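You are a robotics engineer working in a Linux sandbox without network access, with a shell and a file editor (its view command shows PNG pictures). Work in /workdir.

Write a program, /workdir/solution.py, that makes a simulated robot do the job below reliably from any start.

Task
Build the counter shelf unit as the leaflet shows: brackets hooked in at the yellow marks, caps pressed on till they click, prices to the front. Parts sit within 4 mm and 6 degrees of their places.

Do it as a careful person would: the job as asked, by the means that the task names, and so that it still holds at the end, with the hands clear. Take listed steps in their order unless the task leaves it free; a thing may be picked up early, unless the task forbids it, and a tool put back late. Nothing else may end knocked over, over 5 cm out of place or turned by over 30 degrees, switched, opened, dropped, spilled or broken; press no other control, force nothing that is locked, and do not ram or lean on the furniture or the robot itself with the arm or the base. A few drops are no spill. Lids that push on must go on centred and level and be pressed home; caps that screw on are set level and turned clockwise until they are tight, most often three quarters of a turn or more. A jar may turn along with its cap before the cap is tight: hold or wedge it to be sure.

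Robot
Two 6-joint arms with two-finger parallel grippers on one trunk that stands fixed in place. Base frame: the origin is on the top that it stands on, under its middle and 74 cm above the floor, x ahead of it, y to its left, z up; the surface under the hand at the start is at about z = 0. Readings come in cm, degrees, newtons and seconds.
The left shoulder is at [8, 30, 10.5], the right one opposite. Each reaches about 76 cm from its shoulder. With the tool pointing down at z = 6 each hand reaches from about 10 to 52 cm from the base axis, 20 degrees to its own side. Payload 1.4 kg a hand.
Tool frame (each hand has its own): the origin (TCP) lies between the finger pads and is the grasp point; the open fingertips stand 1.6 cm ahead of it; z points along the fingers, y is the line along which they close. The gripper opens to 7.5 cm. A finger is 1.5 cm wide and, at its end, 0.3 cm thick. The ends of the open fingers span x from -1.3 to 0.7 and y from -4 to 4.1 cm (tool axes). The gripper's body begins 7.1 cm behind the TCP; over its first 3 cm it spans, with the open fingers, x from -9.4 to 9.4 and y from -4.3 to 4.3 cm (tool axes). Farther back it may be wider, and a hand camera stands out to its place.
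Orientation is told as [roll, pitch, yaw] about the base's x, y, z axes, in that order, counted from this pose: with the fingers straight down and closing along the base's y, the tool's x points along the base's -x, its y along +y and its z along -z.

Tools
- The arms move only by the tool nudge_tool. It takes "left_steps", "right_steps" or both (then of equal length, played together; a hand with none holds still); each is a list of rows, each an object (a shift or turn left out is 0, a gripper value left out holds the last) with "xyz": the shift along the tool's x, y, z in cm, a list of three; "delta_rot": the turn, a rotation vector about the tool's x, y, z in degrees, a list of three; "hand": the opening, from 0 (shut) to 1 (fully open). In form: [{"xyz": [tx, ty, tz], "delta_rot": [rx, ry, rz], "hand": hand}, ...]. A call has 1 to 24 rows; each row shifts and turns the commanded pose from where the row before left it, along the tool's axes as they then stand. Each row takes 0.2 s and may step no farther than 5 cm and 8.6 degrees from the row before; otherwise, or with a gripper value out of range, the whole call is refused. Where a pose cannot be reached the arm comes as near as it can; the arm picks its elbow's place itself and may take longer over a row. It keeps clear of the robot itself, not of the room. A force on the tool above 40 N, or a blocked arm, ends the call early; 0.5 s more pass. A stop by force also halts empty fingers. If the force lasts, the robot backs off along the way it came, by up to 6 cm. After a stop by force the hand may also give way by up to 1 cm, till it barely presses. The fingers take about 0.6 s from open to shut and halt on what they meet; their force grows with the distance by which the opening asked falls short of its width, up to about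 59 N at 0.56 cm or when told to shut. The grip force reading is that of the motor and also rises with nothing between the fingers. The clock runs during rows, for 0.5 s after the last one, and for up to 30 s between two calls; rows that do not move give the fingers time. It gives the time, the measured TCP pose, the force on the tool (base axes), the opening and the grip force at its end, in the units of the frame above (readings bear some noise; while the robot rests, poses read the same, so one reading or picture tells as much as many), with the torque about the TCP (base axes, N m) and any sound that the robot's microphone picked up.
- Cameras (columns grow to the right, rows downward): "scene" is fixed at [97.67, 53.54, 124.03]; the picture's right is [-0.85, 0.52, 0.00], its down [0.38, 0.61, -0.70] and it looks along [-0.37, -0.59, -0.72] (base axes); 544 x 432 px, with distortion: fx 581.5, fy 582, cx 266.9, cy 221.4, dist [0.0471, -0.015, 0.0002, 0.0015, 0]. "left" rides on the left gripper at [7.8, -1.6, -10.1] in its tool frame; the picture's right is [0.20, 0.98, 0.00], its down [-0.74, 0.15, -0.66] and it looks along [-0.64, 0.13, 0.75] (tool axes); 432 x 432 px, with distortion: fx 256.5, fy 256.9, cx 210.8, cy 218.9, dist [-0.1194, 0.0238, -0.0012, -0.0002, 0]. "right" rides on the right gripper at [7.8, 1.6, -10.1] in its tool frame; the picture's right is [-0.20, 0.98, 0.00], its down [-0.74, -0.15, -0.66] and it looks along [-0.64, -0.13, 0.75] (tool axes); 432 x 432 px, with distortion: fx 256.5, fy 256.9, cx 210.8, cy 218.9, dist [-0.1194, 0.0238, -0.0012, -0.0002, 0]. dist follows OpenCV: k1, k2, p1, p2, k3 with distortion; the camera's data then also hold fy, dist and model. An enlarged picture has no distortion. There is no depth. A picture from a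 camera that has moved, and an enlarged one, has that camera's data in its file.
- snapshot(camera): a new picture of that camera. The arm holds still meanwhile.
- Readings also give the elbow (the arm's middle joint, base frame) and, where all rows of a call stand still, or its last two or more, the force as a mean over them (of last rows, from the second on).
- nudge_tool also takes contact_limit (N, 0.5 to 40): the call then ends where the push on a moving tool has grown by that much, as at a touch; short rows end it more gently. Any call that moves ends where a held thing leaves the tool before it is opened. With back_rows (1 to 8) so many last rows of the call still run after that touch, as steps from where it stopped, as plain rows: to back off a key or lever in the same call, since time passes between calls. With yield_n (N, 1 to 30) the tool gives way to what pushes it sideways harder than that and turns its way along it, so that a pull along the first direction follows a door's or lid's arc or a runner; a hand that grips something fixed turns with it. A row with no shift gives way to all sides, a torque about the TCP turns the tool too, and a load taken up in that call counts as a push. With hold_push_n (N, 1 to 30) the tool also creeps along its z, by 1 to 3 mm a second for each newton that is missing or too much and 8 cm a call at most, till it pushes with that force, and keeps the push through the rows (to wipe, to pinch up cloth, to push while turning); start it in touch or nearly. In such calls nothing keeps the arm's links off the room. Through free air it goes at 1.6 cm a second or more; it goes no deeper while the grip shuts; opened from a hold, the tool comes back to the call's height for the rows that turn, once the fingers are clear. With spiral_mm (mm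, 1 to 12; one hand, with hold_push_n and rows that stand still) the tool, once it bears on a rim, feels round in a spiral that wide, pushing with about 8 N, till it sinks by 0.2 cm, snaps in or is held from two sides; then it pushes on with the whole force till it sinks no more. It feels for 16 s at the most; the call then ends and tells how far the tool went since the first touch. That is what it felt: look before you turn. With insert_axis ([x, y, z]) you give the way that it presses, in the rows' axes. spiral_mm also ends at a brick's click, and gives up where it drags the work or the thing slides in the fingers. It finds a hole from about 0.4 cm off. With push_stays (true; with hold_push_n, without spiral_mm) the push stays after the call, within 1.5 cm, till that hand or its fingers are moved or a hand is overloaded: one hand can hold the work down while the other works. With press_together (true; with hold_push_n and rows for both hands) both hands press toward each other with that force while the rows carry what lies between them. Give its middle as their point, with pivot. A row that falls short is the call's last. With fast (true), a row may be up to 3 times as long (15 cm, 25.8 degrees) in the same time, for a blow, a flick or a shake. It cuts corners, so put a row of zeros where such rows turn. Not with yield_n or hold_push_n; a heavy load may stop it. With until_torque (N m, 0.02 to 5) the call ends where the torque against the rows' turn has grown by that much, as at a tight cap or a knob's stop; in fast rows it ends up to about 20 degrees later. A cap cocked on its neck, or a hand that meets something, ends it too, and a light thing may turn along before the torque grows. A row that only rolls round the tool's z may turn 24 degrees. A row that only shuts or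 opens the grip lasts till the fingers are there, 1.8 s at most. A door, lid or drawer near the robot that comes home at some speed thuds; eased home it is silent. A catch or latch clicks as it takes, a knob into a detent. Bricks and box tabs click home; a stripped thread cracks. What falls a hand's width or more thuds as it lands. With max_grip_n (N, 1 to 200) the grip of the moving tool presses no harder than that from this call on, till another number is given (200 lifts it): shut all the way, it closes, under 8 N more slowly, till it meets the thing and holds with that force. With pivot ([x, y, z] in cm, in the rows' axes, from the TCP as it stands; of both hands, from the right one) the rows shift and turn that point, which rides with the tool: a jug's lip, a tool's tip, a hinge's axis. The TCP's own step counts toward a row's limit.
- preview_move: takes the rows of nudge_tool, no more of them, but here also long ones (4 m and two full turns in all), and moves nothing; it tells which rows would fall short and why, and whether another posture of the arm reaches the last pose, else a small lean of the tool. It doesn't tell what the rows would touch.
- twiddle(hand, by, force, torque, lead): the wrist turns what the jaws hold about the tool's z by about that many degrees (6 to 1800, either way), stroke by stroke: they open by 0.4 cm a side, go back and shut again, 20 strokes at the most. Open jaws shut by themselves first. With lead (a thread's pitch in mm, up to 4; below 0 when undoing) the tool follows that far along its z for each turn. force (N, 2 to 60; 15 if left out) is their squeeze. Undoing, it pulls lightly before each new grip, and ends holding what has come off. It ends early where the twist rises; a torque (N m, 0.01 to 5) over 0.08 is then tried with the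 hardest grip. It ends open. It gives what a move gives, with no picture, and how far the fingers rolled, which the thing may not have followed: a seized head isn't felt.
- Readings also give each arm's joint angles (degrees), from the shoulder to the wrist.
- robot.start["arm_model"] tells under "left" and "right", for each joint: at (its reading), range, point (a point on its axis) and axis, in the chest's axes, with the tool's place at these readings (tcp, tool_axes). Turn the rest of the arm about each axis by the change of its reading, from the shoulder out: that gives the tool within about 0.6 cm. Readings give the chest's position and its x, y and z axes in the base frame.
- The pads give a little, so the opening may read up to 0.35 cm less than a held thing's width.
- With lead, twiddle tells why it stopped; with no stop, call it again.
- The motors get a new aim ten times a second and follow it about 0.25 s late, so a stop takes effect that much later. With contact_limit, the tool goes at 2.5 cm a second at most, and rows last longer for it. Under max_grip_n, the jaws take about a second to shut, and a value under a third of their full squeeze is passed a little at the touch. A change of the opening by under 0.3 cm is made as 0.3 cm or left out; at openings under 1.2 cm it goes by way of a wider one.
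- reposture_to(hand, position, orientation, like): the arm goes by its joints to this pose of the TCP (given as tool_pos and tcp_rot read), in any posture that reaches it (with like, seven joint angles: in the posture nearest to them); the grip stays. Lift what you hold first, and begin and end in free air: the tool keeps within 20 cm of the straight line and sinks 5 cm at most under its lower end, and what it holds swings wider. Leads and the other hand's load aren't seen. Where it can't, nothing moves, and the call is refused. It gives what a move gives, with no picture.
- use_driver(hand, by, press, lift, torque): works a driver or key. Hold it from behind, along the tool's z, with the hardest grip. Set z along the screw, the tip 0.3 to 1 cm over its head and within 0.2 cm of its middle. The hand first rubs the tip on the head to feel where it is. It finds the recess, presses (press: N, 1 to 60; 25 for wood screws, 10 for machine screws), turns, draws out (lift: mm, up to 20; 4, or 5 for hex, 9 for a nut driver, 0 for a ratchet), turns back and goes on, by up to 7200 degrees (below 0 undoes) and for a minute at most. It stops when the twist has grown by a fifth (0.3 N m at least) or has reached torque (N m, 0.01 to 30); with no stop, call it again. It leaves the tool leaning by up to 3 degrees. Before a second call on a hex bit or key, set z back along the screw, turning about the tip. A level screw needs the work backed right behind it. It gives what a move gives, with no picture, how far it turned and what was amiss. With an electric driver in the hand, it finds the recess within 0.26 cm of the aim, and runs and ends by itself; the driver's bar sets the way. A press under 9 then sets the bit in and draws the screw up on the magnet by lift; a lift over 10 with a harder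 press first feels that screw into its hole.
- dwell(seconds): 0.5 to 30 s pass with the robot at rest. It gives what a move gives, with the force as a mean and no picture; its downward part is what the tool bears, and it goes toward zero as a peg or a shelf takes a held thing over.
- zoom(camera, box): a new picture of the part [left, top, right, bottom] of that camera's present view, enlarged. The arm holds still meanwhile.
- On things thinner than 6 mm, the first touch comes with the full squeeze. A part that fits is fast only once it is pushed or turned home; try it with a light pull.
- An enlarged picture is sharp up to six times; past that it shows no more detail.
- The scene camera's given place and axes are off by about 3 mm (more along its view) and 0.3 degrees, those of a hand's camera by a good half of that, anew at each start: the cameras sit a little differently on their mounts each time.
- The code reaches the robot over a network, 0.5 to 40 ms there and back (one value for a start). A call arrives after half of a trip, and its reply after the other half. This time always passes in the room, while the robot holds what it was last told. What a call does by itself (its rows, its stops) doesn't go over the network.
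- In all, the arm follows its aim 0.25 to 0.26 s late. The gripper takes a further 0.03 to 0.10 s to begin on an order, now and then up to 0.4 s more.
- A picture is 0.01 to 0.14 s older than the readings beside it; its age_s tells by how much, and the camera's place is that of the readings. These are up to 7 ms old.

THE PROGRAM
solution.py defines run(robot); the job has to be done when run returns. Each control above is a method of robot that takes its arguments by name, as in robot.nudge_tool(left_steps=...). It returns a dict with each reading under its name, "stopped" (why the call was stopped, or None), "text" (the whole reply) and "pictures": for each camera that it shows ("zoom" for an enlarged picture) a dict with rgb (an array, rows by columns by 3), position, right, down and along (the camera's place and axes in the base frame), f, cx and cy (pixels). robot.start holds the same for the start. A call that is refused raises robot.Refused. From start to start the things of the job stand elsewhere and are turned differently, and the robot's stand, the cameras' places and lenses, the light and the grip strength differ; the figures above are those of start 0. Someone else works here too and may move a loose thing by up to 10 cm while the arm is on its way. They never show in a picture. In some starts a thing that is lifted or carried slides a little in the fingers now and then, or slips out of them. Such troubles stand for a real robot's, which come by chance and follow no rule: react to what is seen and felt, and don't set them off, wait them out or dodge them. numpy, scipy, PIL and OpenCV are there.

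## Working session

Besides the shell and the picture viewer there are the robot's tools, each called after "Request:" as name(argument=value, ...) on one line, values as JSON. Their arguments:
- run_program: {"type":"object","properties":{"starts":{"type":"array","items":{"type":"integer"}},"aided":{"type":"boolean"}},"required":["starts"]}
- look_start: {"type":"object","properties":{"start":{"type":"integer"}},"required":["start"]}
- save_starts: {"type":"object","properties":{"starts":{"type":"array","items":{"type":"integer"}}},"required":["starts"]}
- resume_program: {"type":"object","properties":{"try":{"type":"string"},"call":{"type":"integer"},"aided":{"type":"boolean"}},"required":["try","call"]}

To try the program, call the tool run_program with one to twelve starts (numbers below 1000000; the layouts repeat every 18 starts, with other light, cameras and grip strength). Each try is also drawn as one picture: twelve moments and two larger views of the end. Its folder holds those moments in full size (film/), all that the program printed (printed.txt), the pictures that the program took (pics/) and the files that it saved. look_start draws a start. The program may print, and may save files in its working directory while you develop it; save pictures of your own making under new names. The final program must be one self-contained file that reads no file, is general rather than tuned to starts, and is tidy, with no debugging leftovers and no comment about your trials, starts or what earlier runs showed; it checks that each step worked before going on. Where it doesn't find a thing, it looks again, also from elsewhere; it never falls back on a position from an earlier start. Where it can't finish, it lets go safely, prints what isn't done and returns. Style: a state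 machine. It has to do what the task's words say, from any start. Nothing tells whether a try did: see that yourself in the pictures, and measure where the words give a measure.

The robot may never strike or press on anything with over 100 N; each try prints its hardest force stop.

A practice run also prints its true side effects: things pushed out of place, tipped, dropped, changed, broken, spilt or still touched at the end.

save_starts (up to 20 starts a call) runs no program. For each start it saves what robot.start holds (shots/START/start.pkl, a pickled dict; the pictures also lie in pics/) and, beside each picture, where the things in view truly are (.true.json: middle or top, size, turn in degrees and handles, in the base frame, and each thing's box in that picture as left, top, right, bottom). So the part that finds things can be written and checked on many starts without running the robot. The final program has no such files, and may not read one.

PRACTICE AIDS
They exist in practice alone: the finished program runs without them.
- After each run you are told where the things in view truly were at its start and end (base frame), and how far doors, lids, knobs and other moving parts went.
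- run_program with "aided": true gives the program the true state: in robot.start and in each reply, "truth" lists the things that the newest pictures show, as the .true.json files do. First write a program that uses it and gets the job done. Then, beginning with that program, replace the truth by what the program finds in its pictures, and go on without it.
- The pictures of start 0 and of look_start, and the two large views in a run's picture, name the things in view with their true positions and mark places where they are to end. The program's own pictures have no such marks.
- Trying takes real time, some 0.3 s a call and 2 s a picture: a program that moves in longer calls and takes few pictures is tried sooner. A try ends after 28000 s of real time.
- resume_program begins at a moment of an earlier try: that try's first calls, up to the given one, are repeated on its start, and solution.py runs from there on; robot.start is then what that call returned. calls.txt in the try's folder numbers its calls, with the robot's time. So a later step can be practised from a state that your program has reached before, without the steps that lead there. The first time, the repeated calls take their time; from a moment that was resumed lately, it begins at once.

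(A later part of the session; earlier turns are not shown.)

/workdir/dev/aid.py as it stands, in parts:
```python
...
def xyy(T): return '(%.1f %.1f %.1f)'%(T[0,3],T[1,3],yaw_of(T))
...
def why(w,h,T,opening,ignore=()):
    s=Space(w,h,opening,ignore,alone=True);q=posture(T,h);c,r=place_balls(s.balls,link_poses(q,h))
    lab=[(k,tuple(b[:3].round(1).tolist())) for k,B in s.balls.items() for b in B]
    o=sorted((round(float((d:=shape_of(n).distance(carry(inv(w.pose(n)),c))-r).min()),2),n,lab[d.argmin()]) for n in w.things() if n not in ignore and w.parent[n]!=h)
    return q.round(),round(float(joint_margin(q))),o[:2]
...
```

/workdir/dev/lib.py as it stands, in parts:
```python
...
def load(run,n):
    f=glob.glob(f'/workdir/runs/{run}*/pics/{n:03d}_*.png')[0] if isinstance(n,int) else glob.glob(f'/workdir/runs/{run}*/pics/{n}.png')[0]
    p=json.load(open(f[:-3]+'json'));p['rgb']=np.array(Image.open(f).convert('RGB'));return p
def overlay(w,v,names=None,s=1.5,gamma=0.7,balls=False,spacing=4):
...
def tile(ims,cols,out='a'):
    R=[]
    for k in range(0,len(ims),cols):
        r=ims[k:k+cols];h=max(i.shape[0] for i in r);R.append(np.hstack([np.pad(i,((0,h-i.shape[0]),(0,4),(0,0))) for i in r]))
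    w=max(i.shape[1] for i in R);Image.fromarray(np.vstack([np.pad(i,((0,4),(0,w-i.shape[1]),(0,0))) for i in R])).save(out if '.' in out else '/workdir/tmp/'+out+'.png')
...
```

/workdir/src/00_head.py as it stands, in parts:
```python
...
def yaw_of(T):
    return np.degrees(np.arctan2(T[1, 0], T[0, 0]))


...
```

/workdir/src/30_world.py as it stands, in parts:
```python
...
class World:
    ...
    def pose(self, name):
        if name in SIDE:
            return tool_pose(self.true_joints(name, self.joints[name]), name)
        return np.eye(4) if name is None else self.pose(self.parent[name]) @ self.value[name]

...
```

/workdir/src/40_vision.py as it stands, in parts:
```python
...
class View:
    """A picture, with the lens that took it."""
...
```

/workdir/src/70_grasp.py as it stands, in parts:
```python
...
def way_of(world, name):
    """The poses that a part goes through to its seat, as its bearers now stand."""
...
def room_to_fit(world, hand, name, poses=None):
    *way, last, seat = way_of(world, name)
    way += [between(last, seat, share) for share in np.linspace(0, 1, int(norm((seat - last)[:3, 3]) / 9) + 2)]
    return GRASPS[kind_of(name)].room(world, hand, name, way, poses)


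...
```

```bash
cd /workdir && ./lg
```

```text
/workdir/runs/044_start19
resumed /workdir/runs/043_start19/c144_11_seat.pkl 218.4 218.3
   gl 145 test l err 0.10 -0.20 -0.22 | -0.13 0.16 -0.12 F [ 0. -1. -2.] 
q [-70.41 -13.44 116.64   4.28  19.97   2.95] fr [0.2  0.42 0.59 0.6  0.3  0.28] tq [ 0.    4.6   6.48  1.5  -0.05 -0.  ] sag [-0.05 -0.34 -0.36 -1.17  0.31  0.02]
0.2 0.26 0.08 0.12 0.27 -0.05 0.09 | lag -0.22 -1.32 1.40 -2.49 0.07 0.12
0.4 0.25 0.04 0.09 0.25 0.16 0.02 | lag -0.00 -1.09 1.63 -2.26 0.07 0.39
0.6 0.23 0.04 0.36 0.82 0.70 0.11 | lag 0.21 -0.88 1.56 -2.64 -0.27 0.49
0.8 0.48 0.13 0.90 1.29 0.68 0.31 | lag 0.16 -0.78 1.22 -2.91 -0.05 0.49
1 0.61 0.12 0.83 1.25 0.77 0.41 | lag 0.24 -0.56 1.49 -2.67 0.06 0.59
1.2 0.83 0.26 0.94 1.31 1.05 0.43 | lag 0.21 -0.50 1.58 -2.52 -0.02 0.77
1.3 1.12 0.60 1.41 1.82 1.07 1.02 | lag 0.03 -0.74 1.21 -2.94 0.06 0.29
1.4 1.12 0.60 1.41 1.82 1.07 1.02 | lag 0.13 -0.64 1.31 -2.84 0.16 0.39
1.4 1.14 0.61 1.44 1.84 1.05 1.03 | lag 0.11 -0.65 1.28 -2.86 0.18 0.38
None 1.17 0.65 1.51 1.89 1.02 1.04 | lag 0.08 -0.69 1.21 -2.90 0.21 0.37
1.2 1.08 0.63 1.55 1.93 1.11 1.04 | lag -0.03 -0.88 0.97 -3.15 -0.08 0.17
1 0.89 0.56 1.42 1.77 1.19 0.99 | lag -0.04 -1.00 0.90 -3.18 -0.36 0.02
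0.8 0.79 0.54 1.46 1.60 1.26 0.91 | lag -0.15 -1.19 0.66 -3.22 -0.64 -0.10
0.6 0.77 0.60 1.46 1.57 0.89 0.91 | lag -0.32 -1.44 0.46 -3.38 -0.46 -0.30
0.4 0.57 0.57 1.49 1.64 0.69 0.95 | lag -0.33 -1.61 0.23 -3.66 -0.46 -0.54
0.2 0.26 0.35 1.32 1.40 0.82 0.44 | lag -0.22 -1.59 0.20 -3.62 -0.79 -0.23
0 0.12 0.08 0.89 0.94 0.53 0.35 | lag -0.28 -1.53 0.43 -3.36 -0.71 -0.34
-0.2 0.02 -0.03 0.83 0.95 0.19 0.05 | lag -0.37 -1.62 0.29 -3.57 -0.56 -0.24
-0.4 -0.24 -0.47 0.25 0.52 0.04 0.01 | lag -0.31 -1.37 0.67 -3.34 -0.61 -0.41
-0.6 -0.47 -0.41 0.36 0.63 -0.26 -0.25 | lag -0.28 -1.64 0.36 -3.64 -0.51 -0.35
-0.7 -0.57 -0.57 0.17 0.31 -0.48 -0.29 | lag -0.28 -1.57 0.45 -3.42 -0.39 -0.40
-0.8 -0.82 -0.57 0.15 0.26 -0.34 -0.33 | lag -0.13 -1.68 0.37 -3.48 -0.64 -0.46
-0.8 -0.81 -0.59 0.13 0.27 -0.34 -0.33 | lag -0.14 -1.66 0.39 -3.49 -0.63 -0.46
None -0.85 -0.56 0.19 0.39 -0.31 -0.36 | lag -0.10 -1.69 0.33 -3.61 -0.66 -0.43
-0.4 -0.53 -0.59 0.09 0.33 -0.42 -0.29 | lag -0.03 -1.26 0.83 -3.15 -0.15 -0.10
0 -0.21 -0.57 0.07 0.30 -0.23 -0.23 | lag 0.06 -0.88 1.25 -2.72 0.06 0.24
0.4 0.12 -0.50 0.15 0.45 0.08 0.06 | lag 0.13 -0.54 1.57 -2.47 0.14 0.35
0.8 0.22 0.05 0.76 1.10 0.82 0.18 | lag 0.42 -0.69 1.36 -2.72 -0.19 0.62
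1.2 0.81 0.37 1.03 1.33 1.14 0.83 | lag 0.24 -0.61 1.49 -2.55 -0.11 0.38
== 174 seat ['upright 1'] t250
END ['upright 1', 'upright 2', 'panel 1', 'panel 2', 'panel 3', 'cap 1', 'cap 2', 'bracket 1', 'bracket 2', 'shelf 1', 'rail 1', 'bracket 3', 'bracket 4', 'shelf 2', 'rail 2'] []
```

```bash
cd /workdir && ./sol "resume=('043_start19',144),first=test,stop=lambda j,s:True" "
def test(j):
    w=j.world;h=w.parent[j.todo[0]];j.glide(h,at(z=4)@w.pose(h))
    o=j.order[h].copy();q0=w.joints[h].copy()
    def raw():
        a=j.reply[h+'_joint angles'];s=-SIDE[h];return np.array([s*a[0],a[1],a[3],a[4],s*(a[5]-90),s*a[6]])
    r0=raw()
    print(j.reply['text'][:900])
    for a in [.2,.4,.6,.8,1,1.2,1.3,1.4,1.5,1.6,1.7,1.8,1.9,2,2.1,2.2,2.3,2.4]:
        j.play(h,[o+a*SHAKE])
        print(a,f2((w.joints[h]-q0)*SHAKE),'| raw',f2((raw()-r0)*SHAKE),'| cart',f2(unscrew(inv(tool_pose(j.order[h],h))@tool_pose(w.joints[h],h))))
    for a in [2.5,2.6,2.7,2.8,2.9,3,3.1,3.2,3.3,3.4]:
        j.anchor(h,o+a*SHAKE)
        print('A',a,f2((w.joints[h]-q0)*SHAKE),'| raw',f2((raw()-r0)*SHAKE),'| cart',f2(unscrew(inv(tool_pose(j.order[h],h))@tool_pose(w.joints[h],h))),j.reply['time_s'])
"
```

```text
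(no output)
```

Request:
resume_program(try="043_start19", call=144, aided=true)

```text
start 19: the program ran to its end; ended at 241 s after 29 calls; force stops 0; side effects: su post0 is still touched; picture: runs/045_start19/film.png
truly, at the start (base frame, cm): shelf unit base middle [25.8, -36.4, 2.6], turned -1.0 degrees; slotted upright middle [43.5, -2.3, 13.9], turned 91.0 degrees; slotted upright middle [33.5, -2.4, 13.9], turned 91.0 degrees; back panel middle [41.7, -19.4, 3.9], turned -179.0 degrees; back panel middle [41.7, -16.1, 3.9], turned -179.0 degrees; back panel middle [41.6, -12.8, 3.9], turned -179.0 degrees; shelf bracket middle [50.0, -48.5, 3.5], turned 88.0 degrees; shelf bracket middle [50.1, -44.3, 3.5], turned 88.0 degrees; small shelf middle [41.5, -71.7, 2.3], turned 180.0 degrees; price rail middle [41.6, -9.5, 1.7], turned -179.0 degrees; shelf bracket middle [50.3, -40.1, 3.5], turned 88.0 degrees; shelf bracket middle [50.4, -35.9, 3.5], turned 88.0 degrees; small shelf middle [41.5, -59.3, 2.3], turned -180.0 degrees; price rail middle [41.6, -6.3, 1.7], turned -179.0 degrees; post cap middle [52.6, -30.4, 1.3], turned 88.0 degrees; post cap middle [48.8, -25.7, 1.3], turned 88.0 degrees
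truly, at the end (base frame, cm): shelf unit base middle [21.4, -1.0, 2.6], turned 90.0 degrees; slotted upright middle [18.8, -11.9, 22.6], turned 94.0 degrees; slotted upright middle [40.3, -2.4, 13.9], turned 94.0 degrees; back panel middle [49.4, -19.0, 3.9], turned -176.0 degrees; back panel middle [49.2, -15.7, 3.9], turned -176.0 degrees; back panel middle [48.9, -12.4, 3.9], turned -176.0 degrees; shelf bracket middle [50.0, -48.5, 3.5], turned 88.0 degrees; shelf bracket middle [50.1, -44.3, 3.5], turned 88.0 degrees; small shelf middle [41.5, -71.7, 2.3], turned 180.0 degrees; price rail middle [48.7, -9.1, 1.7], turned -176.0 degrees; shelf bracket middle [50.3, -40.1, 3.5], turned 88.0 degrees; shelf bracket middle [50.4, -35.9, 3.5], turned 88.0 degrees; small shelf middle [41.5, -59.3, 2.3], turned -180.0 degrees; price rail middle [48.5, -5.9, 1.7], turned -176.0 degrees; post cap middle [52.6, -30.4, 1.3], turned 88.0 degrees; post cap middle [48.8, -25.7, 1.3], turned 88.0 degrees
```

```bash
cd /workdir && ./lg
```

```text
/workdir/runs/045_start19
resumed /workdir/runs/043_start19/c144_11_seat.pkl 218.4 218.3
   gl 145 test l err 0.10 -0.20 -0.22 | -0.13 0.16 -0.12 F [ 0. -1. -2.] 
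time_s: 220.4
left_tool_pos: [14.87, -11.22, 25.29]
left_tcp_rot: [-10.7, -73.3, -80.1]
left_contact_force: [0.1, -0.9, -2.1]
left_ft_torque: [-0.01, -0.02, -0.02]
left_opening: 2.58
left_grasp_force: 54.5
left_joint angles: [70.4, -13.4, 0.0, 116.6, 4.3, 70.1, -2.9]
left_elbow: [4.61, 33.89, 36.18]
right_tool_pos: [35.62, -37.1, 38.39]
right_tcp_rot: [3.3, -63.7, -17.6]
right_contact_force: [-0.2, -0.9, -0.8]
right_ft_torque: [-0.01, -0.03, 0.0]
right_opening: 7.08
right_grasp_force: 0.1
right_joint angles: [-13.6, -20.2, 0.0, 79.4, 57.1, 90.2, 1.7]
right_elbow: [-0.9, -28.3, 35.3]
left joints allow a turn about the tool's z of: [110.0, -120.0]
chest position: [0.01, 0.01, 10.5]
chest axes: [[1.0, 0.0, 0.0], [0.0, 1.0, 0.0], [0.0, 0.0, 1.0]]
0.2 0.26 0.08 0.12 0.27 -0.05 0.09 | raw 0.20 0.00 -0.00 0.20 -0.00 0.10 | cart 0.13 4.87 -1.95 2.97 0.08 0.29
0.4 0.25 0.04 0.09 0.25 0.16 0.02 | raw 0.30 0.00 0.10 0.30 -0.00 0.10 | cart 0.32 4.68 -2.08 2.92 -0.12 0.26
0.6 0.23 0.04 0.36 0.82 0.70 0.11 | raw 0.20 0.00 0.30 0.80 0.60 0.20 | cart 0.21 4.80 -2.12 2.88 -0.24 0.18
0.8 0.48 0.13 0.90 1.29 0.68 0.31 | raw 0.50 0.00 0.80 1.20 0.70 0.40 | cart 0.39 4.63 -2.07 2.65 -0.28 0.11
1 0.61 0.12 0.83 1.25 0.77 0.41 | raw 0.70 0.10 0.80 1.20 0.60 0.50 | cart 0.57 4.45 -2.08 2.63 -0.41 0.07
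1.2 0.83 0.26 0.94 1.31 1.05 0.43 | raw 0.90 0.20 0.80 1.20 0.90 0.50 | cart 0.47 4.36 -2.21 2.62 -0.39 0.06
1.3 1.12 0.60 1.41 1.82 1.07 1.02 | raw 1.10 0.60 1.40 1.80 1.00 1.10 | cart 0.42 4.62 -1.86 2.63 -0.23 0.08
1.4 1.12 0.60 1.41 1.82 1.07 1.02 | raw 1.10 0.60 1.40 1.80 1.00 1.10 | cart 0.61 4.52 -1.90 2.61 -0.35 0.07
1.5 1.17 0.58 1.33 1.74 1.41 1.03 | raw 1.20 0.60 1.40 1.80 1.30 1.10 | cart 0.41 4.43 -1.92 2.61 -0.33 0.05
1.6 1.34 0.58 1.35 1.76 1.44 1.02 | raw 1.40 0.60 1.40 1.80 1.30 1.10 | cart 0.41 4.32 -2.01 2.58 -0.32 0.01
1.7 1.52 0.69 1.51 1.93 1.39 1.16 | raw 1.50 0.60 1.40 1.80 1.30 1.20 | cart 0.49 4.33 -2.00 2.57 -0.31 -0.00
1.8 1.54 1.02 1.63 2.08 1.36 1.65 | raw 1.50 1.00 1.50 2.00 1.40 1.70 | cart 0.74 4.57 -1.67 2.71 -0.37 0.10
1.9 1.61 1.01 1.62 2.03 1.78 1.59 | raw 1.60 1.00 1.50 2.00 1.70 1.70 | cart 0.44 4.47 -1.75 2.68 -0.32 0.08
2 1.71 1.17 1.51 1.87 1.79 1.59 | raw 1.70 1.10 1.50 2.00 1.70 1.70 | cart 0.54 4.46 -1.85 2.78 -0.35 0.13
2.1 1.75 1.18 1.59 2.02 2.15 1.58 | raw 1.80 1.10 1.60 2.00 2.00 1.70 | cart 0.34 4.46 -1.91 2.76 -0.34 0.10
2.2 2.00 1.38 1.65 1.90 1.91 1.67 | raw 2.00 1.30 1.70 2.00 1.90 1.70 | cart 0.53 4.36 -1.95 2.77 -0.31 0.14
2.3 2.05 1.45 2.01 2.40 2.13 2.02 | raw 2.00 1.40 2.00 2.40 2.10 2.10 | cart 0.49 4.48 -1.71 2.70 -0.31 0.10
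2.4 2.31 1.50 2.05 2.41 1.99 2.14 | raw 2.20 1.50 2.00 2.40 2.10 2.20 | cart 0.58 4.38 -1.71 2.68 -0.27 0.07
A 2.5 2.29 1.50 2.09 2.46 2.01 2.13 | raw 2.20 1.40 2.00 2.50 2.10 2.20 | cart 0.77 4.28 -1.75 2.63 -0.40 0.05 234.8
A 2.6 2.19 1.49 2.14 2.56 2.61 2.08 | raw 2.20 1.40 2.10 2.50 2.40 2.10 | cart 0.47 4.28 -1.80 2.62 -0.43 0.04 235.5
A 2.7 2.35 1.52 2.19 2.60 2.45 2.13 | raw 2.40 1.50 2.10 2.50 2.40 2.20 | cart 0.66 4.18 -1.84 2.58 -0.47 0.01 236.2
A 2.8 2.40 1.56 2.27 2.76 2.47 2.53 | raw 2.40 1.50 2.30 2.80 2.40 2.60 | cart 0.80 4.19 -1.53 2.58 -0.52 -0.02 237.0
A 2.9 2.42 1.72 2.48 2.88 2.74 2.46 | raw 2.50 1.70 2.40 2.90 2.60 2.50 | cart 0.71 4.18 -1.66 2.54 -0.54 0.02 237.7
A 3 2.74 1.87 2.53 2.90 2.54 2.53 | raw 2.70 1.80 2.50 2.90 2.60 2.50 | cart 0.81 4.18 -1.76 2.58 -0.47 0.02 238.5
A 3.1 2.79 2.04 3.08 3.64 3.24 2.71 | raw 2.80 2.00 3.00 3.60 3.10 2.80 | cart 0.29 4.49 -1.71 2.53 -0.34 -0.02 239.2
A 3.2 2.90 2.09 3.08 3.61 3.04 2.75 | raw 2.90 2.00 3.00 3.60 3.00 2.80 | cart 0.58 4.38 -1.76 2.52 -0.43 -0.03 239.9
A 3.3 2.85 2.14 3.15 3.81 3.36 3.11 | raw 2.90 2.10 3.00 3.70 3.30 3.20 | cart 0.53 4.48 -1.45 2.55 -0.47 -0.04 240.7
A 3.4 3.06 2.09 3.05 3.67 3.25 3.09 | raw 3.10 2.10 3.00 3.70 3.20 3.10 | cart 0.63 4.27 -1.55 2.52 -0.47 -0.08 241.4
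== 173 seat ['upright 1'] t241
END ['upright 1', 'upright 2', 'panel 1', 'panel 2', 'panel 3', 'cap 1', 'cap 2', 'bracket 1', 'bracket 2', 'shelf 1', 'rail 1', 'bracket 3', 'bracket 4', 'shelf 2', 'rail 2'] []
```

```bash
cd /workdir && cat > dev/ck.py <<'E'
from aid import *
def ck(run,call,nth=-1):
    f=sorted(glob.glob(f'/workdir/runs/{run}*/c{call}_*.pkl'),key=lambda x:int(x.split('_')[-2]))[nth]
    job=Job.__new__(Job);job.__dict__.update(pickle.load(open(f,'rb'))[0]);return job
E
cat > dev/t12.py <<'E'
from ck import *
j=ck('043_start36',220);w=j.world;G=GRASPS['panel'];print(xyy(w.pose('base')))
for h in SIDE:
    r,tw=room_to_fit(w,h,'panel 1')
    for k in np.argsort(-r)[:7]: print(h,G.rows[k][[1,5]],'%.2f'%r[k],yaw_of(tw[k]),why(w,h,way_of(w,'panel 1')[-1]@tw[k]@G.poses[k],1.5,['panel 1']))
j=ck('043_start36',274,0);w=j.world
print(why(w,'right',w.pose('right'),.3,['panel 1']))
E
cd dev && python t12.py
```

```text
(19.7 -0.9 0.5)
right [-6. 40.] 0.41 180.0 (array([ 76.,  -7., 120.,  29.,  -9., -11.]), 55, [(-0.6, 'mount right', (1, (0.0, 0.0, 0.0))), (0.41, 'upright 2', (6, (-8.4, -2.2, -6.3)))])
right [-5.75 40.  ] 0.28 180.0 (array([ 76.,  -8., 120.,  29.,  -9., -11.]), 55, [(-0.6, 'mount right', (1, (0.0, 0.0, 0.0))), (0.28, 'upright 1', (6, (8.4, 1.7, -10.9)))])
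right [-6.25 40.  ] 0.17 180.0 (array([ 76.,  -7., 119.,  29.,  -9., -11.]), 56, [(-0.6, 'mount right', (1, (0.0, 0.0, 0.0))), (0.17, 'upright 2', (6, (-8.4, -2.2, -6.3)))])
right [-1. 55.] -0.00 180.0 (array([ 69., -30., 144.,  13., -17., -13.]), 31, [(-3.63, 'upright 1', (4, (0.0, 0.0, -0.5))), (-0.6, 'mount right', (1, (0.0, 0.0, 0.0)))])
right [-1. 50.] -0.03 180.0 (array([ 71., -26., 138.,  20., -15., -13.]), 37, [(-3.4, 'upright 1', (4, (0.0, 0.0, -0.5))), (-0.6, 'mount right', (1, (0.0, 0.0, 0.0)))])
right [-1. 60.] -0.04 180.0 (array([ 68., -33., 149.,   7., -19., -12.]), 26, [(-3.63, 'upright 1', (4, (0.0, 0.0, 1.7))), (-0.6, 'mount right', (1, (0.0, 0.0, 0.0)))])
right [ 8. 70.] -0.06 180.0 (array([ 41., -66., 162.,  23., -45., -22.]), 13, [(-1.05, 'upright 1', (6, (-8.4, -2.2, -6.3))), (-0.6, 'mount right', (1, (0.0, 0.0, 0.0)))])
left [-6. 40.] 0.43 0.0 (array([-77.,  -4., 117.,  28.,   8.,  10.]), 58, [(-0.6, 'mount left', (1, (0.0, 0.0, 0.0))), (0.43, 'upright 2', (6, (8.4, -1.7, -10.9)))])
left [-6.25 40.  ] 0.27 0.0 (array([-77.,  -3., 116.,  28.,   8.,  10.]), 59, [(-0.6, 'mount left', (1, (0.0, 0.0, 0.0))), (0.27, 'upright 1', (6, (-8.4, 2.2, -6.3)))])
left [-5.75 40.  ] 0.23 0.0 (array([-77.,  -4., 117.,  28.,   8.,  10.]), 58, [(-0.6, 'mount left', (1, (0.0, 0.0, 0.0))), (0.23, 'upright 2', (6, (8.4, -1.7, -10.9)))])
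left [-6.5 40. ] 0.02 0.0 (array([-77.,  -3., 116.,  28.,   8.,   9.]), 59, [(-0.6, 'mount left', (1, (0.0, 0.0, 0.0))), (0.02, 'upright 1', (6, (-8.4, 2.2, -6.3)))])
left [-1. 50.] -0.00 0.0 (array([-73., -22., 136.,  17.,  13.,  11.]), 39, [(-3.5, 'upright 2', (4, (0.0, 0.0, -0.5))), (-0.6, 'mount left', (1, (0.0, 0.0, 0.0)))])
left [ 8. 70.] -0.01 0.0 (array([-50., -63., 163.,  15.,  36.,  15.]), 12, [(-1.04, 'upright 2', (6, (-8.4, 2.2, -6.3))), (-0.6, 'mount left', (1, (0.0, 0.0, 0.0)))])
left [-1. 60.] -0.02 0.0 (array([-71., -29., 147.,   3.,  16.,  10.]), 28, [(-3.66, 'upright 2', (4, (0.0, 0.0, 1.7))), (-0.6, 'mount left', (1, (0.0, 0.0, 0.0)))])
(array([ 76., -10., 120.,  28., -10., -12.]), 55, [(-0.6, 'mount right', (1, (0.0, 0.0, 0.0))), (0.34, 'upright 1', (6, (8.4, 1.7, -10.9)))])
```

```bash
cd /workdir && cat > solution.py <<'E'
def run(robot):
    r=robot.nudge_tool(right_steps=[{'hand':0.2}]*6)
    print([l for l in r['text'].split('\n') if not l.startswith(('left','right','chest','truth'))])
    r=robot.dwell(seconds=2)
    print([l for l in r['text'].split('\n') if not l.startswith(('left','right','chest','truth'))])
E
```

```text
(no output)
```

Request:
resume_program(try="043_start19", call=257, aided=true)

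```text
start 19: the program ran to its end; ended at 404 s after 2 calls; force stops 0; side effects: none; picture: runs/046_start19/film.png
truly, at the start (base frame, cm): shelf unit base middle [25.8, -36.4, 2.6], turned -1.0 degrees; slotted upright middle [43.5, -2.3, 13.9], turned 91.0 degrees; slotted upright middle [33.5, -2.4, 13.9], turned 91.0 degrees; back panel middle [41.7, -19.4, 3.9], turned -179.0 degrees; back panel middle [41.7, -16.1, 3.9], turned -179.0 degrees; back panel middle [41.6, -12.8, 3.9], turned -179.0 degrees; shelf bracket middle [50.0, -48.5, 3.5], turned 88.0 degrees; shelf bracket middle [50.1, -44.3, 3.5], turned 88.0 degrees; small shelf middle [41.5, -71.7, 2.3], turned 180.0 degrees; price rail middle [41.6, -9.5, 1.7], turned -179.0 degrees; shelf bracket middle [50.3, -40.1, 3.5], turned 88.0 degrees; shelf bracket middle [50.4, -35.9, 3.5], turned 88.0 degrees; small shelf middle [41.5, -59.3, 2.3], turned -180.0 degrees; price rail middle [41.6, -6.3, 1.7], turned -179.0 degrees; post cap middle [52.6, -30.4, 1.3], turned 88.0 degrees; post cap middle [48.8, -25.7, 1.3], turned 88.0 degrees
truly, at the end (base frame, cm): shelf unit base middle [21.4, -1.0, 2.6], turned 90.0 degrees; slotted upright middle [15.1, -12.0, 14.1], turned 90.0 degrees; slotted upright middle [15.2, 10.0, 14.1], turned 90.0 degrees; back panel middle [49.4, -18.9, 3.9], turned -176.0 degrees; back panel middle [49.2, -15.6, 3.9], turned -176.0 degrees; back panel middle [14.4, -1.0, 8.6], turned -90.0 degrees; shelf bracket middle [50.0, -48.5, 3.5], turned 88.0 degrees; shelf bracket middle [50.1, -44.3, 3.5], turned 88.0 degrees; small shelf middle [41.5, -71.7, 2.3], turned 180.0 degrees; price rail middle [48.7, -9.1, 1.7], turned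 -176.0 degrees; shelf bracket middle [50.3, -40.1, 3.5], turned 88.0 degrees; shelf bracket middle [50.4, -35.9, 3.5], turned 88.0 degrees; small shelf middle [41.5, -59.3, 2.3], turned -180.0 degrees; price rail middle [48.5, -5.9, 1.7], turned -176.0 degrees; post cap middle [52.6, -30.4, 1.3], turned 88.0 degrees; post cap middle [48.8, -25.7, 1.3], turned 88.0 degrees
['time_s: 401.5', 'heard: thud']
['time_s: 404.1']
```

```bash
cd /workdir && ./sol "resume=('043_start36',274),nth=0,first=test,stop=lambda j,s:True,all=True" "
def test(j):
    w=j.world
    ims=[]
    for k in range(3):
        o=postures_to_see(w,'left',carry(w.pose('base'),(-7,0,16)),36);o=o[tool_pose(o,'left')[:,0,3].argsort()[::-1]];j.travel('left',o[3*k])
        v=j.zoom('left',around(corners_of(w,UPRIGHTS),2));j.align(v,[n for n in j.kit() if n!='panel 1']);ims.append(overlay(w,v,j.kit(),2,balls=k==0))
    v=j.zoom('scene',around(corners_of(w,UPRIGHTS),2));ims.append(overlay(w,v,j.kit(),1.6,balls=False));tile(ims,2,'x.jpg')
"
```

```text
(no output)
```

Request:
resume_program(try="043_start36", call=274, aided=true)

```text
start 36: the program crashed; ended at 423 s after 4 calls; force stops 0; side effects: su panel2 is still touched; picture: runs/047_start36/film.png
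truly, at the start (base frame, cm): shelf unit base middle [32.8, -36.5, 2.6], turned 90.0 degrees; slotted upright middle [43.5, -1.8, 13.9], turned 90.0 degrees; slotted upright middle [33.5, -1.8, 13.9], turned 90.0 degrees; back panel middle [41.5, -18.9, 3.9], turned 180.0 degrees; back panel middle [41.5, -15.6, 3.9], turned 180.0 degrees; back panel middle [41.5, -12.3, 3.9], turned 180.0 degrees; shelf bracket middle [50.9, -48.2, 3.5], turned 90.0 degrees; shelf bracket middle [50.9, -44.0, 3.5], turned 90.0 degrees; small shelf middle [41.5, -71.7, 2.3], turned 180.0 degrees; price rail middle [41.5, -9.0, 1.7], turned -180.0 degrees; shelf bracket middle [50.9, -39.8, 3.5], turned 90.0 degrees; shelf bracket middle [50.9, -35.6, 3.5], turned 90.0 degrees; small shelf middle [41.5, -59.3, 2.3], turned -180.0 degrees; price rail middle [41.5, -5.8, 1.7], turned -180.0 degrees; post cap middle [52.5, -31.6, 1.3], turned 1.0 degrees; post cap middle [47.6, -26.4, 1.3], turned -16.0 degrees
truly, at the end (base frame, cm): shelf unit base middle [19.7, -1.2, 2.6], turned 89.0 degrees; slotted upright middle [13.3, -12.3, 14.1], turned 90.0 degrees; slotted upright middle [13.6, 9.9, 14.1], turned 89.0 degrees; back panel middle [48.6, -18.4, 3.9], turned -179.0 degrees; back panel middle [48.5, -15.1, 3.9], turned -179.0 degrees; back panel middle [12.6, -1.5, 13.7], turned -91.0 degrees; shelf bracket middle [50.9, -48.2, 3.5], turned 90.0 degrees; shelf bracket middle [50.9, -44.0, 3.5], turned 90.0 degrees; small shelf middle [41.5, -71.7, 2.3], turned 180.0 degrees; price rail middle [48.4, -8.5, 1.7], turned -179.0 degrees; shelf bracket middle [50.9, -39.8, 3.5], turned 90.0 degrees; shelf bracket middle [50.9, -35.6, 3.5], turned 90.0 degrees; small shelf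 middle [41.5, -59.3, 2.3], turned -180.0 degrees; price rail middle [48.3, -5.3, 1.7], turned -179.0 degrees; post cap middle [52.5, -31.6, 1.3], turned 1.0 degrees; post cap middle [47.6, -26.4, 1.3], turned -16.0 degrees
Traceback (most recent call last):
  File "solution.py", line 14, in run
    go(robot,resume=('043_start36',274),nth=0,first=test,stop=lambda j,s:True,all=True)
    ~~^^^^^^^^^^^^^^^^^^^^^^^^^^^^^^^^^^^^^^^^^^^^^^^^^^^^^^^^^^^^^^^^^^^^^^^^^^^^^^^^^
  File "/workdir/dev/har.py", line 61, in go
    if 'first' in OPT: OPT['first'](job)
                       ~~~~~~~~~~~~^^^^^
  File "solution.py", line 8, in test
    o=postures_to_see(w,'left',carry(w.pose('base'),(-7,0,16)),36);o=o[tool_pose(o,'left')[:,0,3].argsort()[::-1]];j.travel('left',o[3*k])
                                                                                                                                   ~^^^^^
IndexError: index 6 is out of bounds for axis 0 with size 2
```

```bash
cd /workdir && ./lg; ./v 047 x
```

```text
/workdir/runs/047_start36
resumed /workdir/runs/043_start36/c274_27_recover.pkl 415.7 415.7
  see 276 left camera 0.94 moved 0.56 -0.17 0.59 0.03 -0.18 -0.08
  see 278 left camera 0.95 moved 0.25 -0.02 0.24 0.08 -0.03 -0.11Traceback (most recent call last):
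  File "/workdir/./v", line 8, in <module>
    f=sorted(glob.glob(f'{d}/v{int(a):03d}*.jpg'))[0] if a.isdigit() else sorted(glob.glob(f'{d}/{a}*'))[0]
                                                                          ~~~~~~~~~~~~~~~~~~~~~~~~~~~~~~^^^
IndexError: list index out of range
```

View /workdir/tmp/a.png

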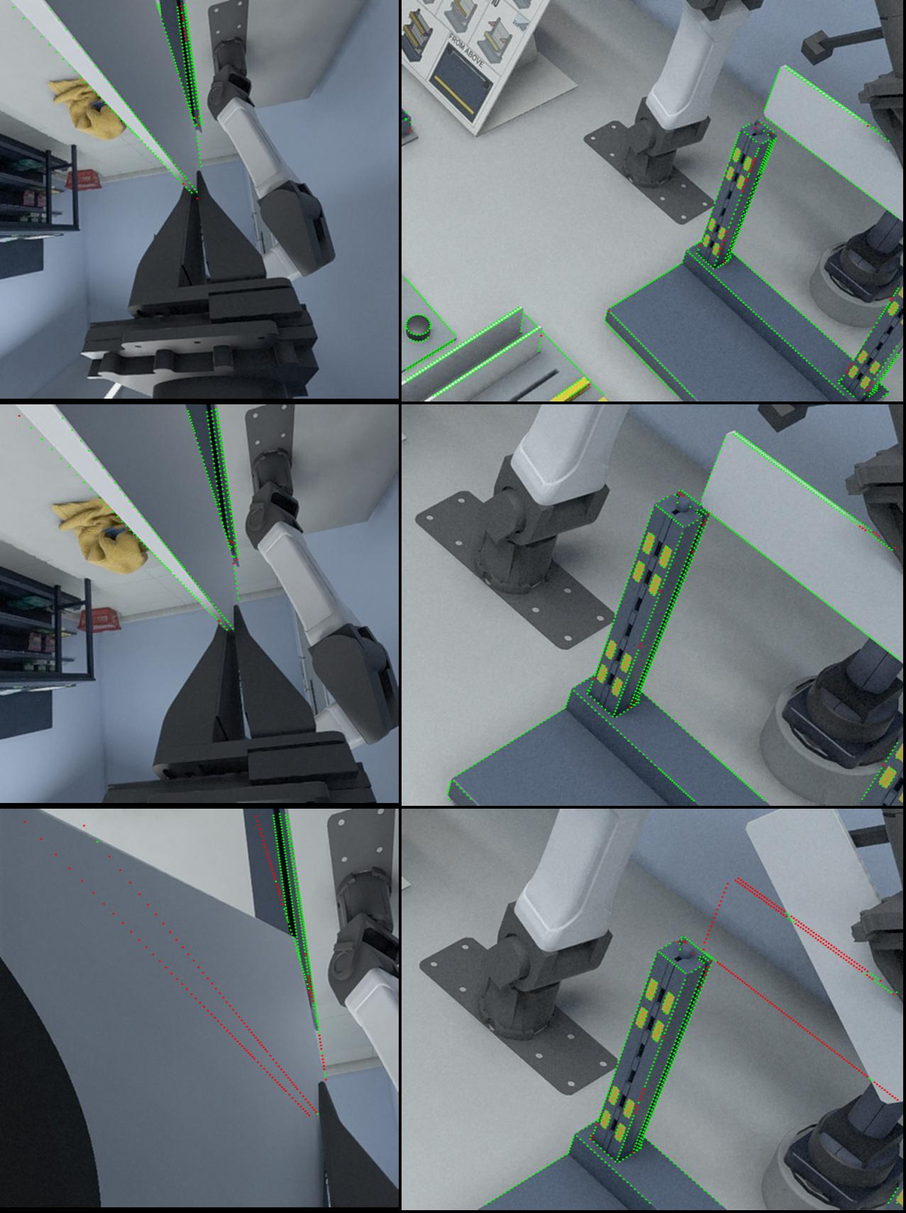

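```bash
cd /workdir && ./lg 043_start21 | sed -n 2,42p | cut -c1-120; ./v 043_start21 96 100 2>/dev/null || ls runs/043_start21/v*|head -30
```

```text
== 0 survey ['upright 1'] t0
  search 6 scene rack 0.92 (31.2 -15.0 0.1)
  search 8 scene base 0.90 0.98 (22.4 -41.3 0.0)
  search 16 scene tray 0.92 0.96 0.57 0.53 0.51 0.80 0.53 0.55 (35.6 -41.7 -0.1)
  search 24 scene shelf 1 0.94 0.88 0.80 0.88 0.71 0.67 0.82 0.50 (31.2 -64.3 89.9)
  search 29 scene shelf 2 0.95 0.91 0.80 0.79 0.60 (31.2 -77.7 89.8)
  search 32 scene cap 1 0.95 0.88 0.86 (40.5 -29.2 86.1)
  search 34 scene cap 2 0.95 0.86 (34.5 -35.1 -180.0)
  search 36 scene leaflet 0.97 0.84 (14.2 -76.9 -0.3)
== 41 calibrate ['upright 1'] t10
== 61 clear_way ['upright 1'] t78
  reach right rack [-9.    8.17  3.3   0.    0.   30.  ] [ 76. -22. 149.  42.  39.  72.]
  grip 62 right 0.0 39.2
  see 65 rack 0.95 moved -0.04 0.03 0.05 0.01 0.01 -0.02
  see 67 rack 0.85 0.86 moved -0.08 -0.05 -0.08 0.01 -0.01 -0.01
   gl 68 reach r err -0.13 -0.21 -0.20 | -0.24 0.44 0.27 F [-1.  0.  0.] 
  see 85 rack 0.99 moved -0.02 -0.02 -0.23 0.05 -0.02 0.04
== 85 clear_way ['upright 1'] t114
== 85 move_base ['upright 1'] t114
  reach right base [ -6.24 -11.5    3.7    0.   270.    40.  ] [-56. -25. 148.  22.  21.  27.]
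  see 89 right camera 0.77 0.77 0.83 moved -2.06 -0.18 1.63 0.49 -1.20 0.09
  see 89 base 0.77 0.77 moved -0.01 0.05 0.08 -0.00 0.00 -0.01
  see 96 right camera 0.82 0.79 0.79 moved -0.22 0.26 -0.10 -0.16 0.05 0.21
  see 96 base 0.57 0.56 FAILED
move_base: the base is not where it was thought to be
== 96 recover ['upright 1'] t128
== 100 clear_way ['upright 1'] t134
== 100 move_base ['upright 1'] t134
  reach right base [ -6.24 -11.5    3.7    0.   270.    40.  ] [-56. -25. 148.  22.  21.  27.]
  see 104 right camera 0.81 0.82 0.81 moved -0.37 0.67 -0.19 -0.14 -0.43 -0.15
  see 104 base 0.83 0.83 moved -0.07 0.03 0.08 0.02 -0.04 0.05
  see 106 base 0.55 0.57 FAILED
move_base: the base is not where it was thought to be
== 106 recover ['upright 1'] t142
== 110 clear_way ['upright 1'] t149
== 110 move_base ['upright 1'] t149
  reach right base [ -6.24 -11.5    3.7    0.   270.    40.  ] [-56. -25. 148.  22.  21.  27.]
  see 114 right camera 0.78 0.82 0.84 moved -0.63 0.17 -0.07 -0.03 -0.33 -0.16
  see 114 base 0.82 0.82 moved 0.04 0.13 0.01 -0.01 0.01 -0.01
  see 120 base 0.62 0.62 FAILED
move_base: the base is not where it was thought to be
runs/043_start21/v007.jpg
runs/043_start21/v009.jpg
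runs/043_start21/v017.jpg
runs/043_start21/v025.jpg
runs/043_start21/v030.jpg
runs/043_start21/v033.jpg
runs/043_start21/v035.jpg
runs/043_start21/v037.jpg
runs/043_start21/v038.jpg
runs/043_start21/v039.jpg
runs/043_start21/v040.jpg
runs/043_start21/v041.jpg
runs/043_start21/v044.jpg
runs/043_start21/v065.jpg
runs/043_start21/v067.jpg
runs/043_start21/v085.jpg
runs/043_start21/v089.jpg
runs/043_start21/v096.jpg
runs/043_start21/v104.jpg
runs/043_start21/v106.jpg
runs/043_start21/v114.jpg
runs/043_start21/v120.jpg
runs/043_start21/v128.jpg
runs/043_start21/v132.jpg
runs/043_start21/v140.jpg
runs/043_start21/v144.jpg
runs/043_start21/v152.jpg
runs/043_start21/v156.jpg
runs/043_start21/v169.jpg
runs/043_start21/v173.jpg
```

```bash
cd /workdir && ./v 043_start21 89 96 41 30
```

```text
(no output)
```

View /workdir/tmp/a.png

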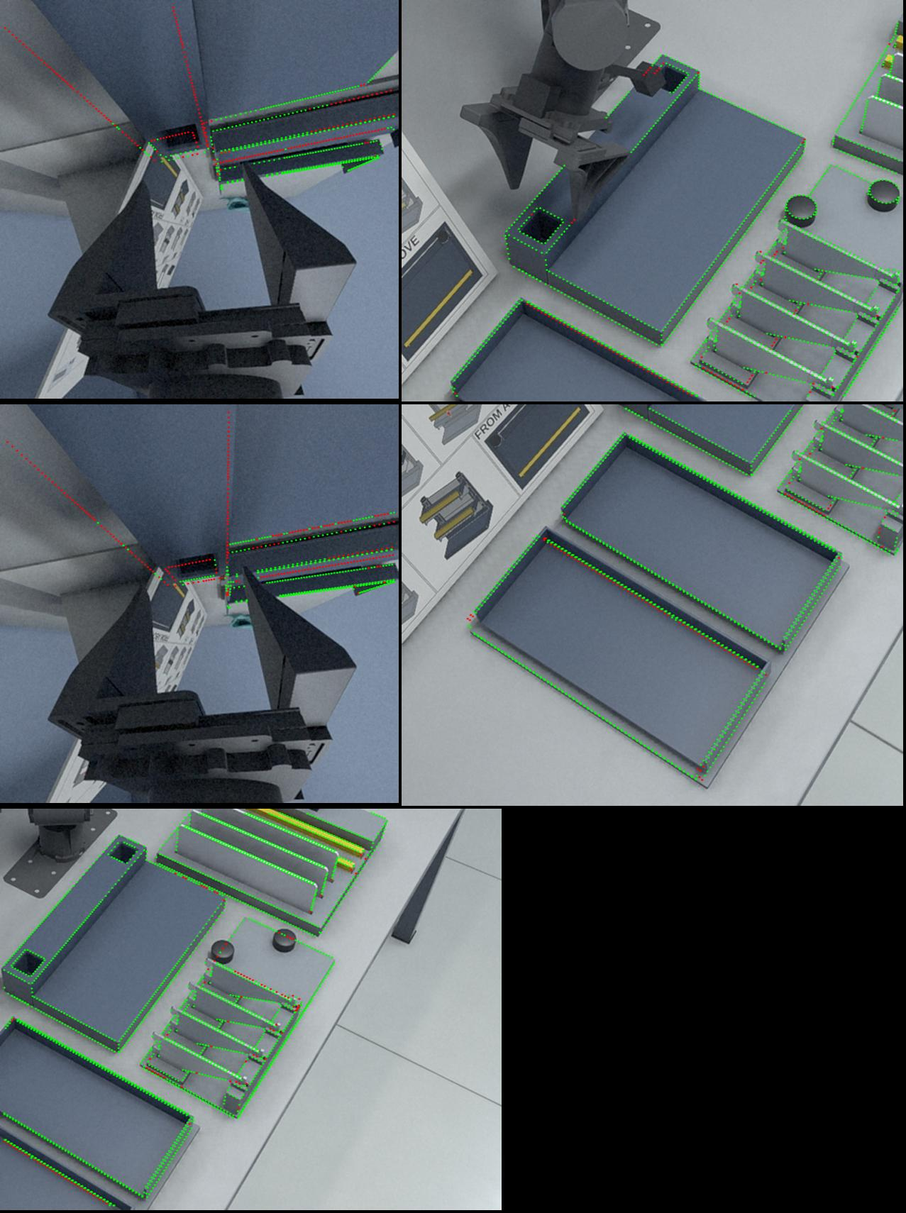

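```bash
cd /workdir && ./lg 043_start19 | awk '/^== [0-9]* seat \[.(cap|shelf|rail 1)/{p=1} /release/{p=0} p' | cut -c1-90; cat > dev/t12.py <<'E'
from ck import *
j=ck('043_start19',744);w=j.world
print(why(w,'left',w.pose('left'),.9,['rail 1','mount left']))
print(why(w,'left',at(z=-4)@w.pose('left'),.9,['rail 1','mount left','rack','rail 2']))
ims=[]
for n in (746,):
    v=View('scene camera',load('043_start19',n));ims.append(overlay(w,v,kit(w),1.6,balls=True));ims.append(overlay(w,v,kit(w),1.6))
tile(ims,2)
E
cd dev; python t12.py; ls ../runs/043_start19/pics/74[0-9]*png; cd ..;./lg 043_start19 | awk '/^== 727/{p=1} /seat/{p=0} p' | cut -c1-120
```

```text
== 388 seat ['cap 1'] t581
    adv 389 F0.0 part -0.07 -0.10 1.13 | -0.0 -0.2 -0.1
    adv 390 F0.0 part -0.00 0.05 0.93 | 0.7 -0.9 0.3
    adv 391 F1.0 part -0.03 -0.16 0.56 | -1.0 0.1 -0.0
    adv 392 F0.0 part -0.03 0.04 0.27 | 0.1 -0.4 0.0
    adv 393 F0.0 part -0.03 0.07 0.23 | 0.3 -0.4 0.1
    adv 394 F1.0 part -0.03 0.10 0.20 | 0.2 -0.2 0.1
== 394 press ['cap 1'] t594
    pre 395 F10.0 part 0.01 0.13 -0.09 | -0.2 0.0 0.3
    pre 396 F18.0 part -0.12 -0.02 -0.29 | -0.5 0.7 0.2
  ! 397 None ['heard: snap']
    pre 397 F23.0 part -0.20 -0.03 -0.53 | -0.9 1.3 0.1
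    pre 398 F0.0 part -0.10 0.24 0.07 | 0.3 -0.4 0.3
== 445 seat ['cap 2'] t658
    adv 446 F0.0 part -0.06 0.18 0.97 | 0.0 0.5 -0.2
    adv 447 F0.0 part -0.09 0.14 0.96 | 1.3 -0.2 0.3
    adv 448 F1.0 part 0.04 -0.08 0.66 | -0.4 0.1 -0.2
    adv 449 F0.0 part 0.03 0.02 0.22 | -0.1 -0.0 -0.1
    adv 450 F0.0 part 0.05 0.17 0.24 | 1.1 -0.2 0.1
    adv 451 F1.0 part -0.04 0.03 0.22 | 0.1 -0.0 -0.0
== 451 press ['cap 2'] t673
    pre 452 F10.0 part -0.01 0.09 0.01 | 0.3 -0.0 0.1
  ! 453 None ['heard: snap']
    pre 453 F18.0 part -0.13 -0.04 -0.29 | -0.4 0.3 0.2
    pre 454 F0.0 part 0.07 0.18 0.14 | 0.6 -0.2 0.0
== 716 seat ['shelf 1'] t1040
    adv 717 F0.0 part -0.02 0.12 0.81 | 0.2 0.4 0.2
    adv 718 F0.0 part 0.05 -0.07 0.33 | 0.1 0.0 -0.0
    adv 719 F0.0 part -0.06 -0.16 0.19 | -0.6 0.2 0.0
== 719 press ['shelf 1'] t1045
    pre 720 F2.0 part -0.07 -0.01 0.01 | 0.1 0.8 0.2
    pre 721 F0.0 part -0.06 -0.07 0.08 | -0.1 0.5 0.2
  see 723 shelf 1 0.81 0.81 moved -0.07 0.00 0.07 0.02 -0.05 0.06
== 760 seat ['rail 1'] t1098
    adv 761 F0.0 part -0.18 0.04 1.85 | -0.4 -0.1 -0.2
    adv 762 F0.0 part 0.03 0.08 1.41 | -0.2 0.0 0.0
    adv 763 F0.0 part -0.15 0.04 0.87 | -0.0 0.3 -0.2
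    adv 764 F0.0 part 0.02 0.04 0.25 | -0.1 0.3 -0.1
    adv 765 F0.0 part 0.01 0.03 0.21 | -0.1 0.3 -0.1
    adv 766 F1.0 part -0.08 0.07 0.07 | 0.1 0.3 0.0
== 766 press ['rail 1'] t1109
    pre 767 F4.0 part -0.09 0.10 0.00 | 0.2 0.3 0.0
    pre 768 F8.0 part -0.03 0.17 -0.12 | 0.4 0.4 0.0
    pre 769 F0.0 part -0.05 0.04 0.07 | -0.0 0.3 0.1
  see 771 rail 1 0.98 moved -0.02 0.10 0.09 0.02 0.03 0.02
== 918 seat ['shelf 2'] t1320
    adv 919 F0.0 part 0.01 0.05 1.06 | -0.1 0.6 -0.2
    adv 920 F0.0 part 0.02 0.04 0.65 | -0.3 0.4 -0.1
    adv 921 F0.0 part -0.21 -0.04 0.19 | -0.4 0.6 -0.2
    adv 922 F0.0 part -0.12 -0.13 0.29 | -0.6 0.5 -0.1
    adv 923 F1.0 part -0.11 0.01 0.07 | -0.0 0.8 0.1
== 923 press ['shelf 2'] t1330
    pre 924 F2.0 part -0.15 0.01 0.02 | -0.2 0.9 0.2
    pre 925 F0.0 part -0.25 0.01 0.12 | -0.3 0.6 -0.2
  see 927 shelf 2 0.86 0.86 moved 0.22 0.11 -0.17 -0.06 0.09 -0.01
(array([-50.,  65.,  19.,  70., -32., -45.]), -3, [(1.25, 'upright 2', (1, (0.0, 0.0, 21.0))), (3.02, 'cap 2', (2, (-3.5, 0.0, 0.5)))])
(array([-50.,  58.,  41.,  55., -32., -45.]), 19, [(1.21, 'upright 2', (1, (0.0, -1.0, 26.4))), (1.48, 'cap 2', (1, (0.0, -1.0, 26.4)))])
../runs/043_start19/pics/743_zoom.png
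../runs/043_start19/pics/749_zoom.png
== 727 pick ['rail 1'] t1053
  reach left rail 1 [  0.    0.   -0.2   0.  270.   40. ] [-50.  57.  44.  53. -31. -46.]
  see 733 rail 1 0.98 moved -0.04 -0.22 -0.00 -0.03 -0.08 -0.00
  ! 734 None ['the left upper arm leant on something, up to 8 N']
  ! 735 None ['the left upper arm leant on something, up to 4 N']
  ! 738 None ['the left upper arm leant on something, up to 4 N']
  see 739 rail 1 0.97 moved -0.02 -0.03 -0.04 -0.01 -0.02 0.01
   gl 740 reach l err -0.14 -0.04 0.27 | 0.20 -0.02 -0.17 F [-2.  1. -1.] 
  grip 741 left 0.84 54.8
  ! 742 None ['the left upper arm leant on something, up to 7 N']
   gl 742 pick l err -0.06 -0.09 0.27 | 0.22 0.11 -0.27 F [-2.  1.  0.] 
== 742 bring ['rail 1'] t1078
  see 744 rail 1 0.97 moved -0.11 -1.01 0.33 -0.02 0.03 -0.29
== 744 offer ['rail 1'] t1078
  ! 745 None ['the left forearm leant on something, up to 8 N']
  ! 746 None ['the left forearm leant on something, up to 7 N']
  see 748 rail 1 0.97 moved 0.64 0.28 -0.18 -0.02 -0.32 -0.11
  see 755 rail 1 0.98 moved 0.07 0.04 0.00 -0.00 0.02 0.00
  see 760 rail 1 0.97 moved -0.02 0.06 -0.01 0.01 0.01 -0.01Traceback (most recent call last):
  File "/workdir/dev/t12.py", line 7, in <module>
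    v=View('scene camera',load('043_start19',n));ims.append(overlay(w,v,kit(w),1.6,balls=True));ims.append(overlay(w,v,kit(w),1.6))
                          ~~~~^^^^^^^^^^^^^^^^^
  File "/workdir/dev/lib.py", line 11, in load
    f=glob.glob(f'/workdir/runs/{run}*/pics/{n:03d}_*.png')[0] if isinstance(n,int) else glob.glob(f'/workdir/runs/{run}*/pics/{n}.png')[0]
      ~~~~~~~~~~~~~~~~~~~~~~~~~~~~~~~~~~~~~~~~~~~~~~~~~~~~~^^^
IndexError: list index out of range
```

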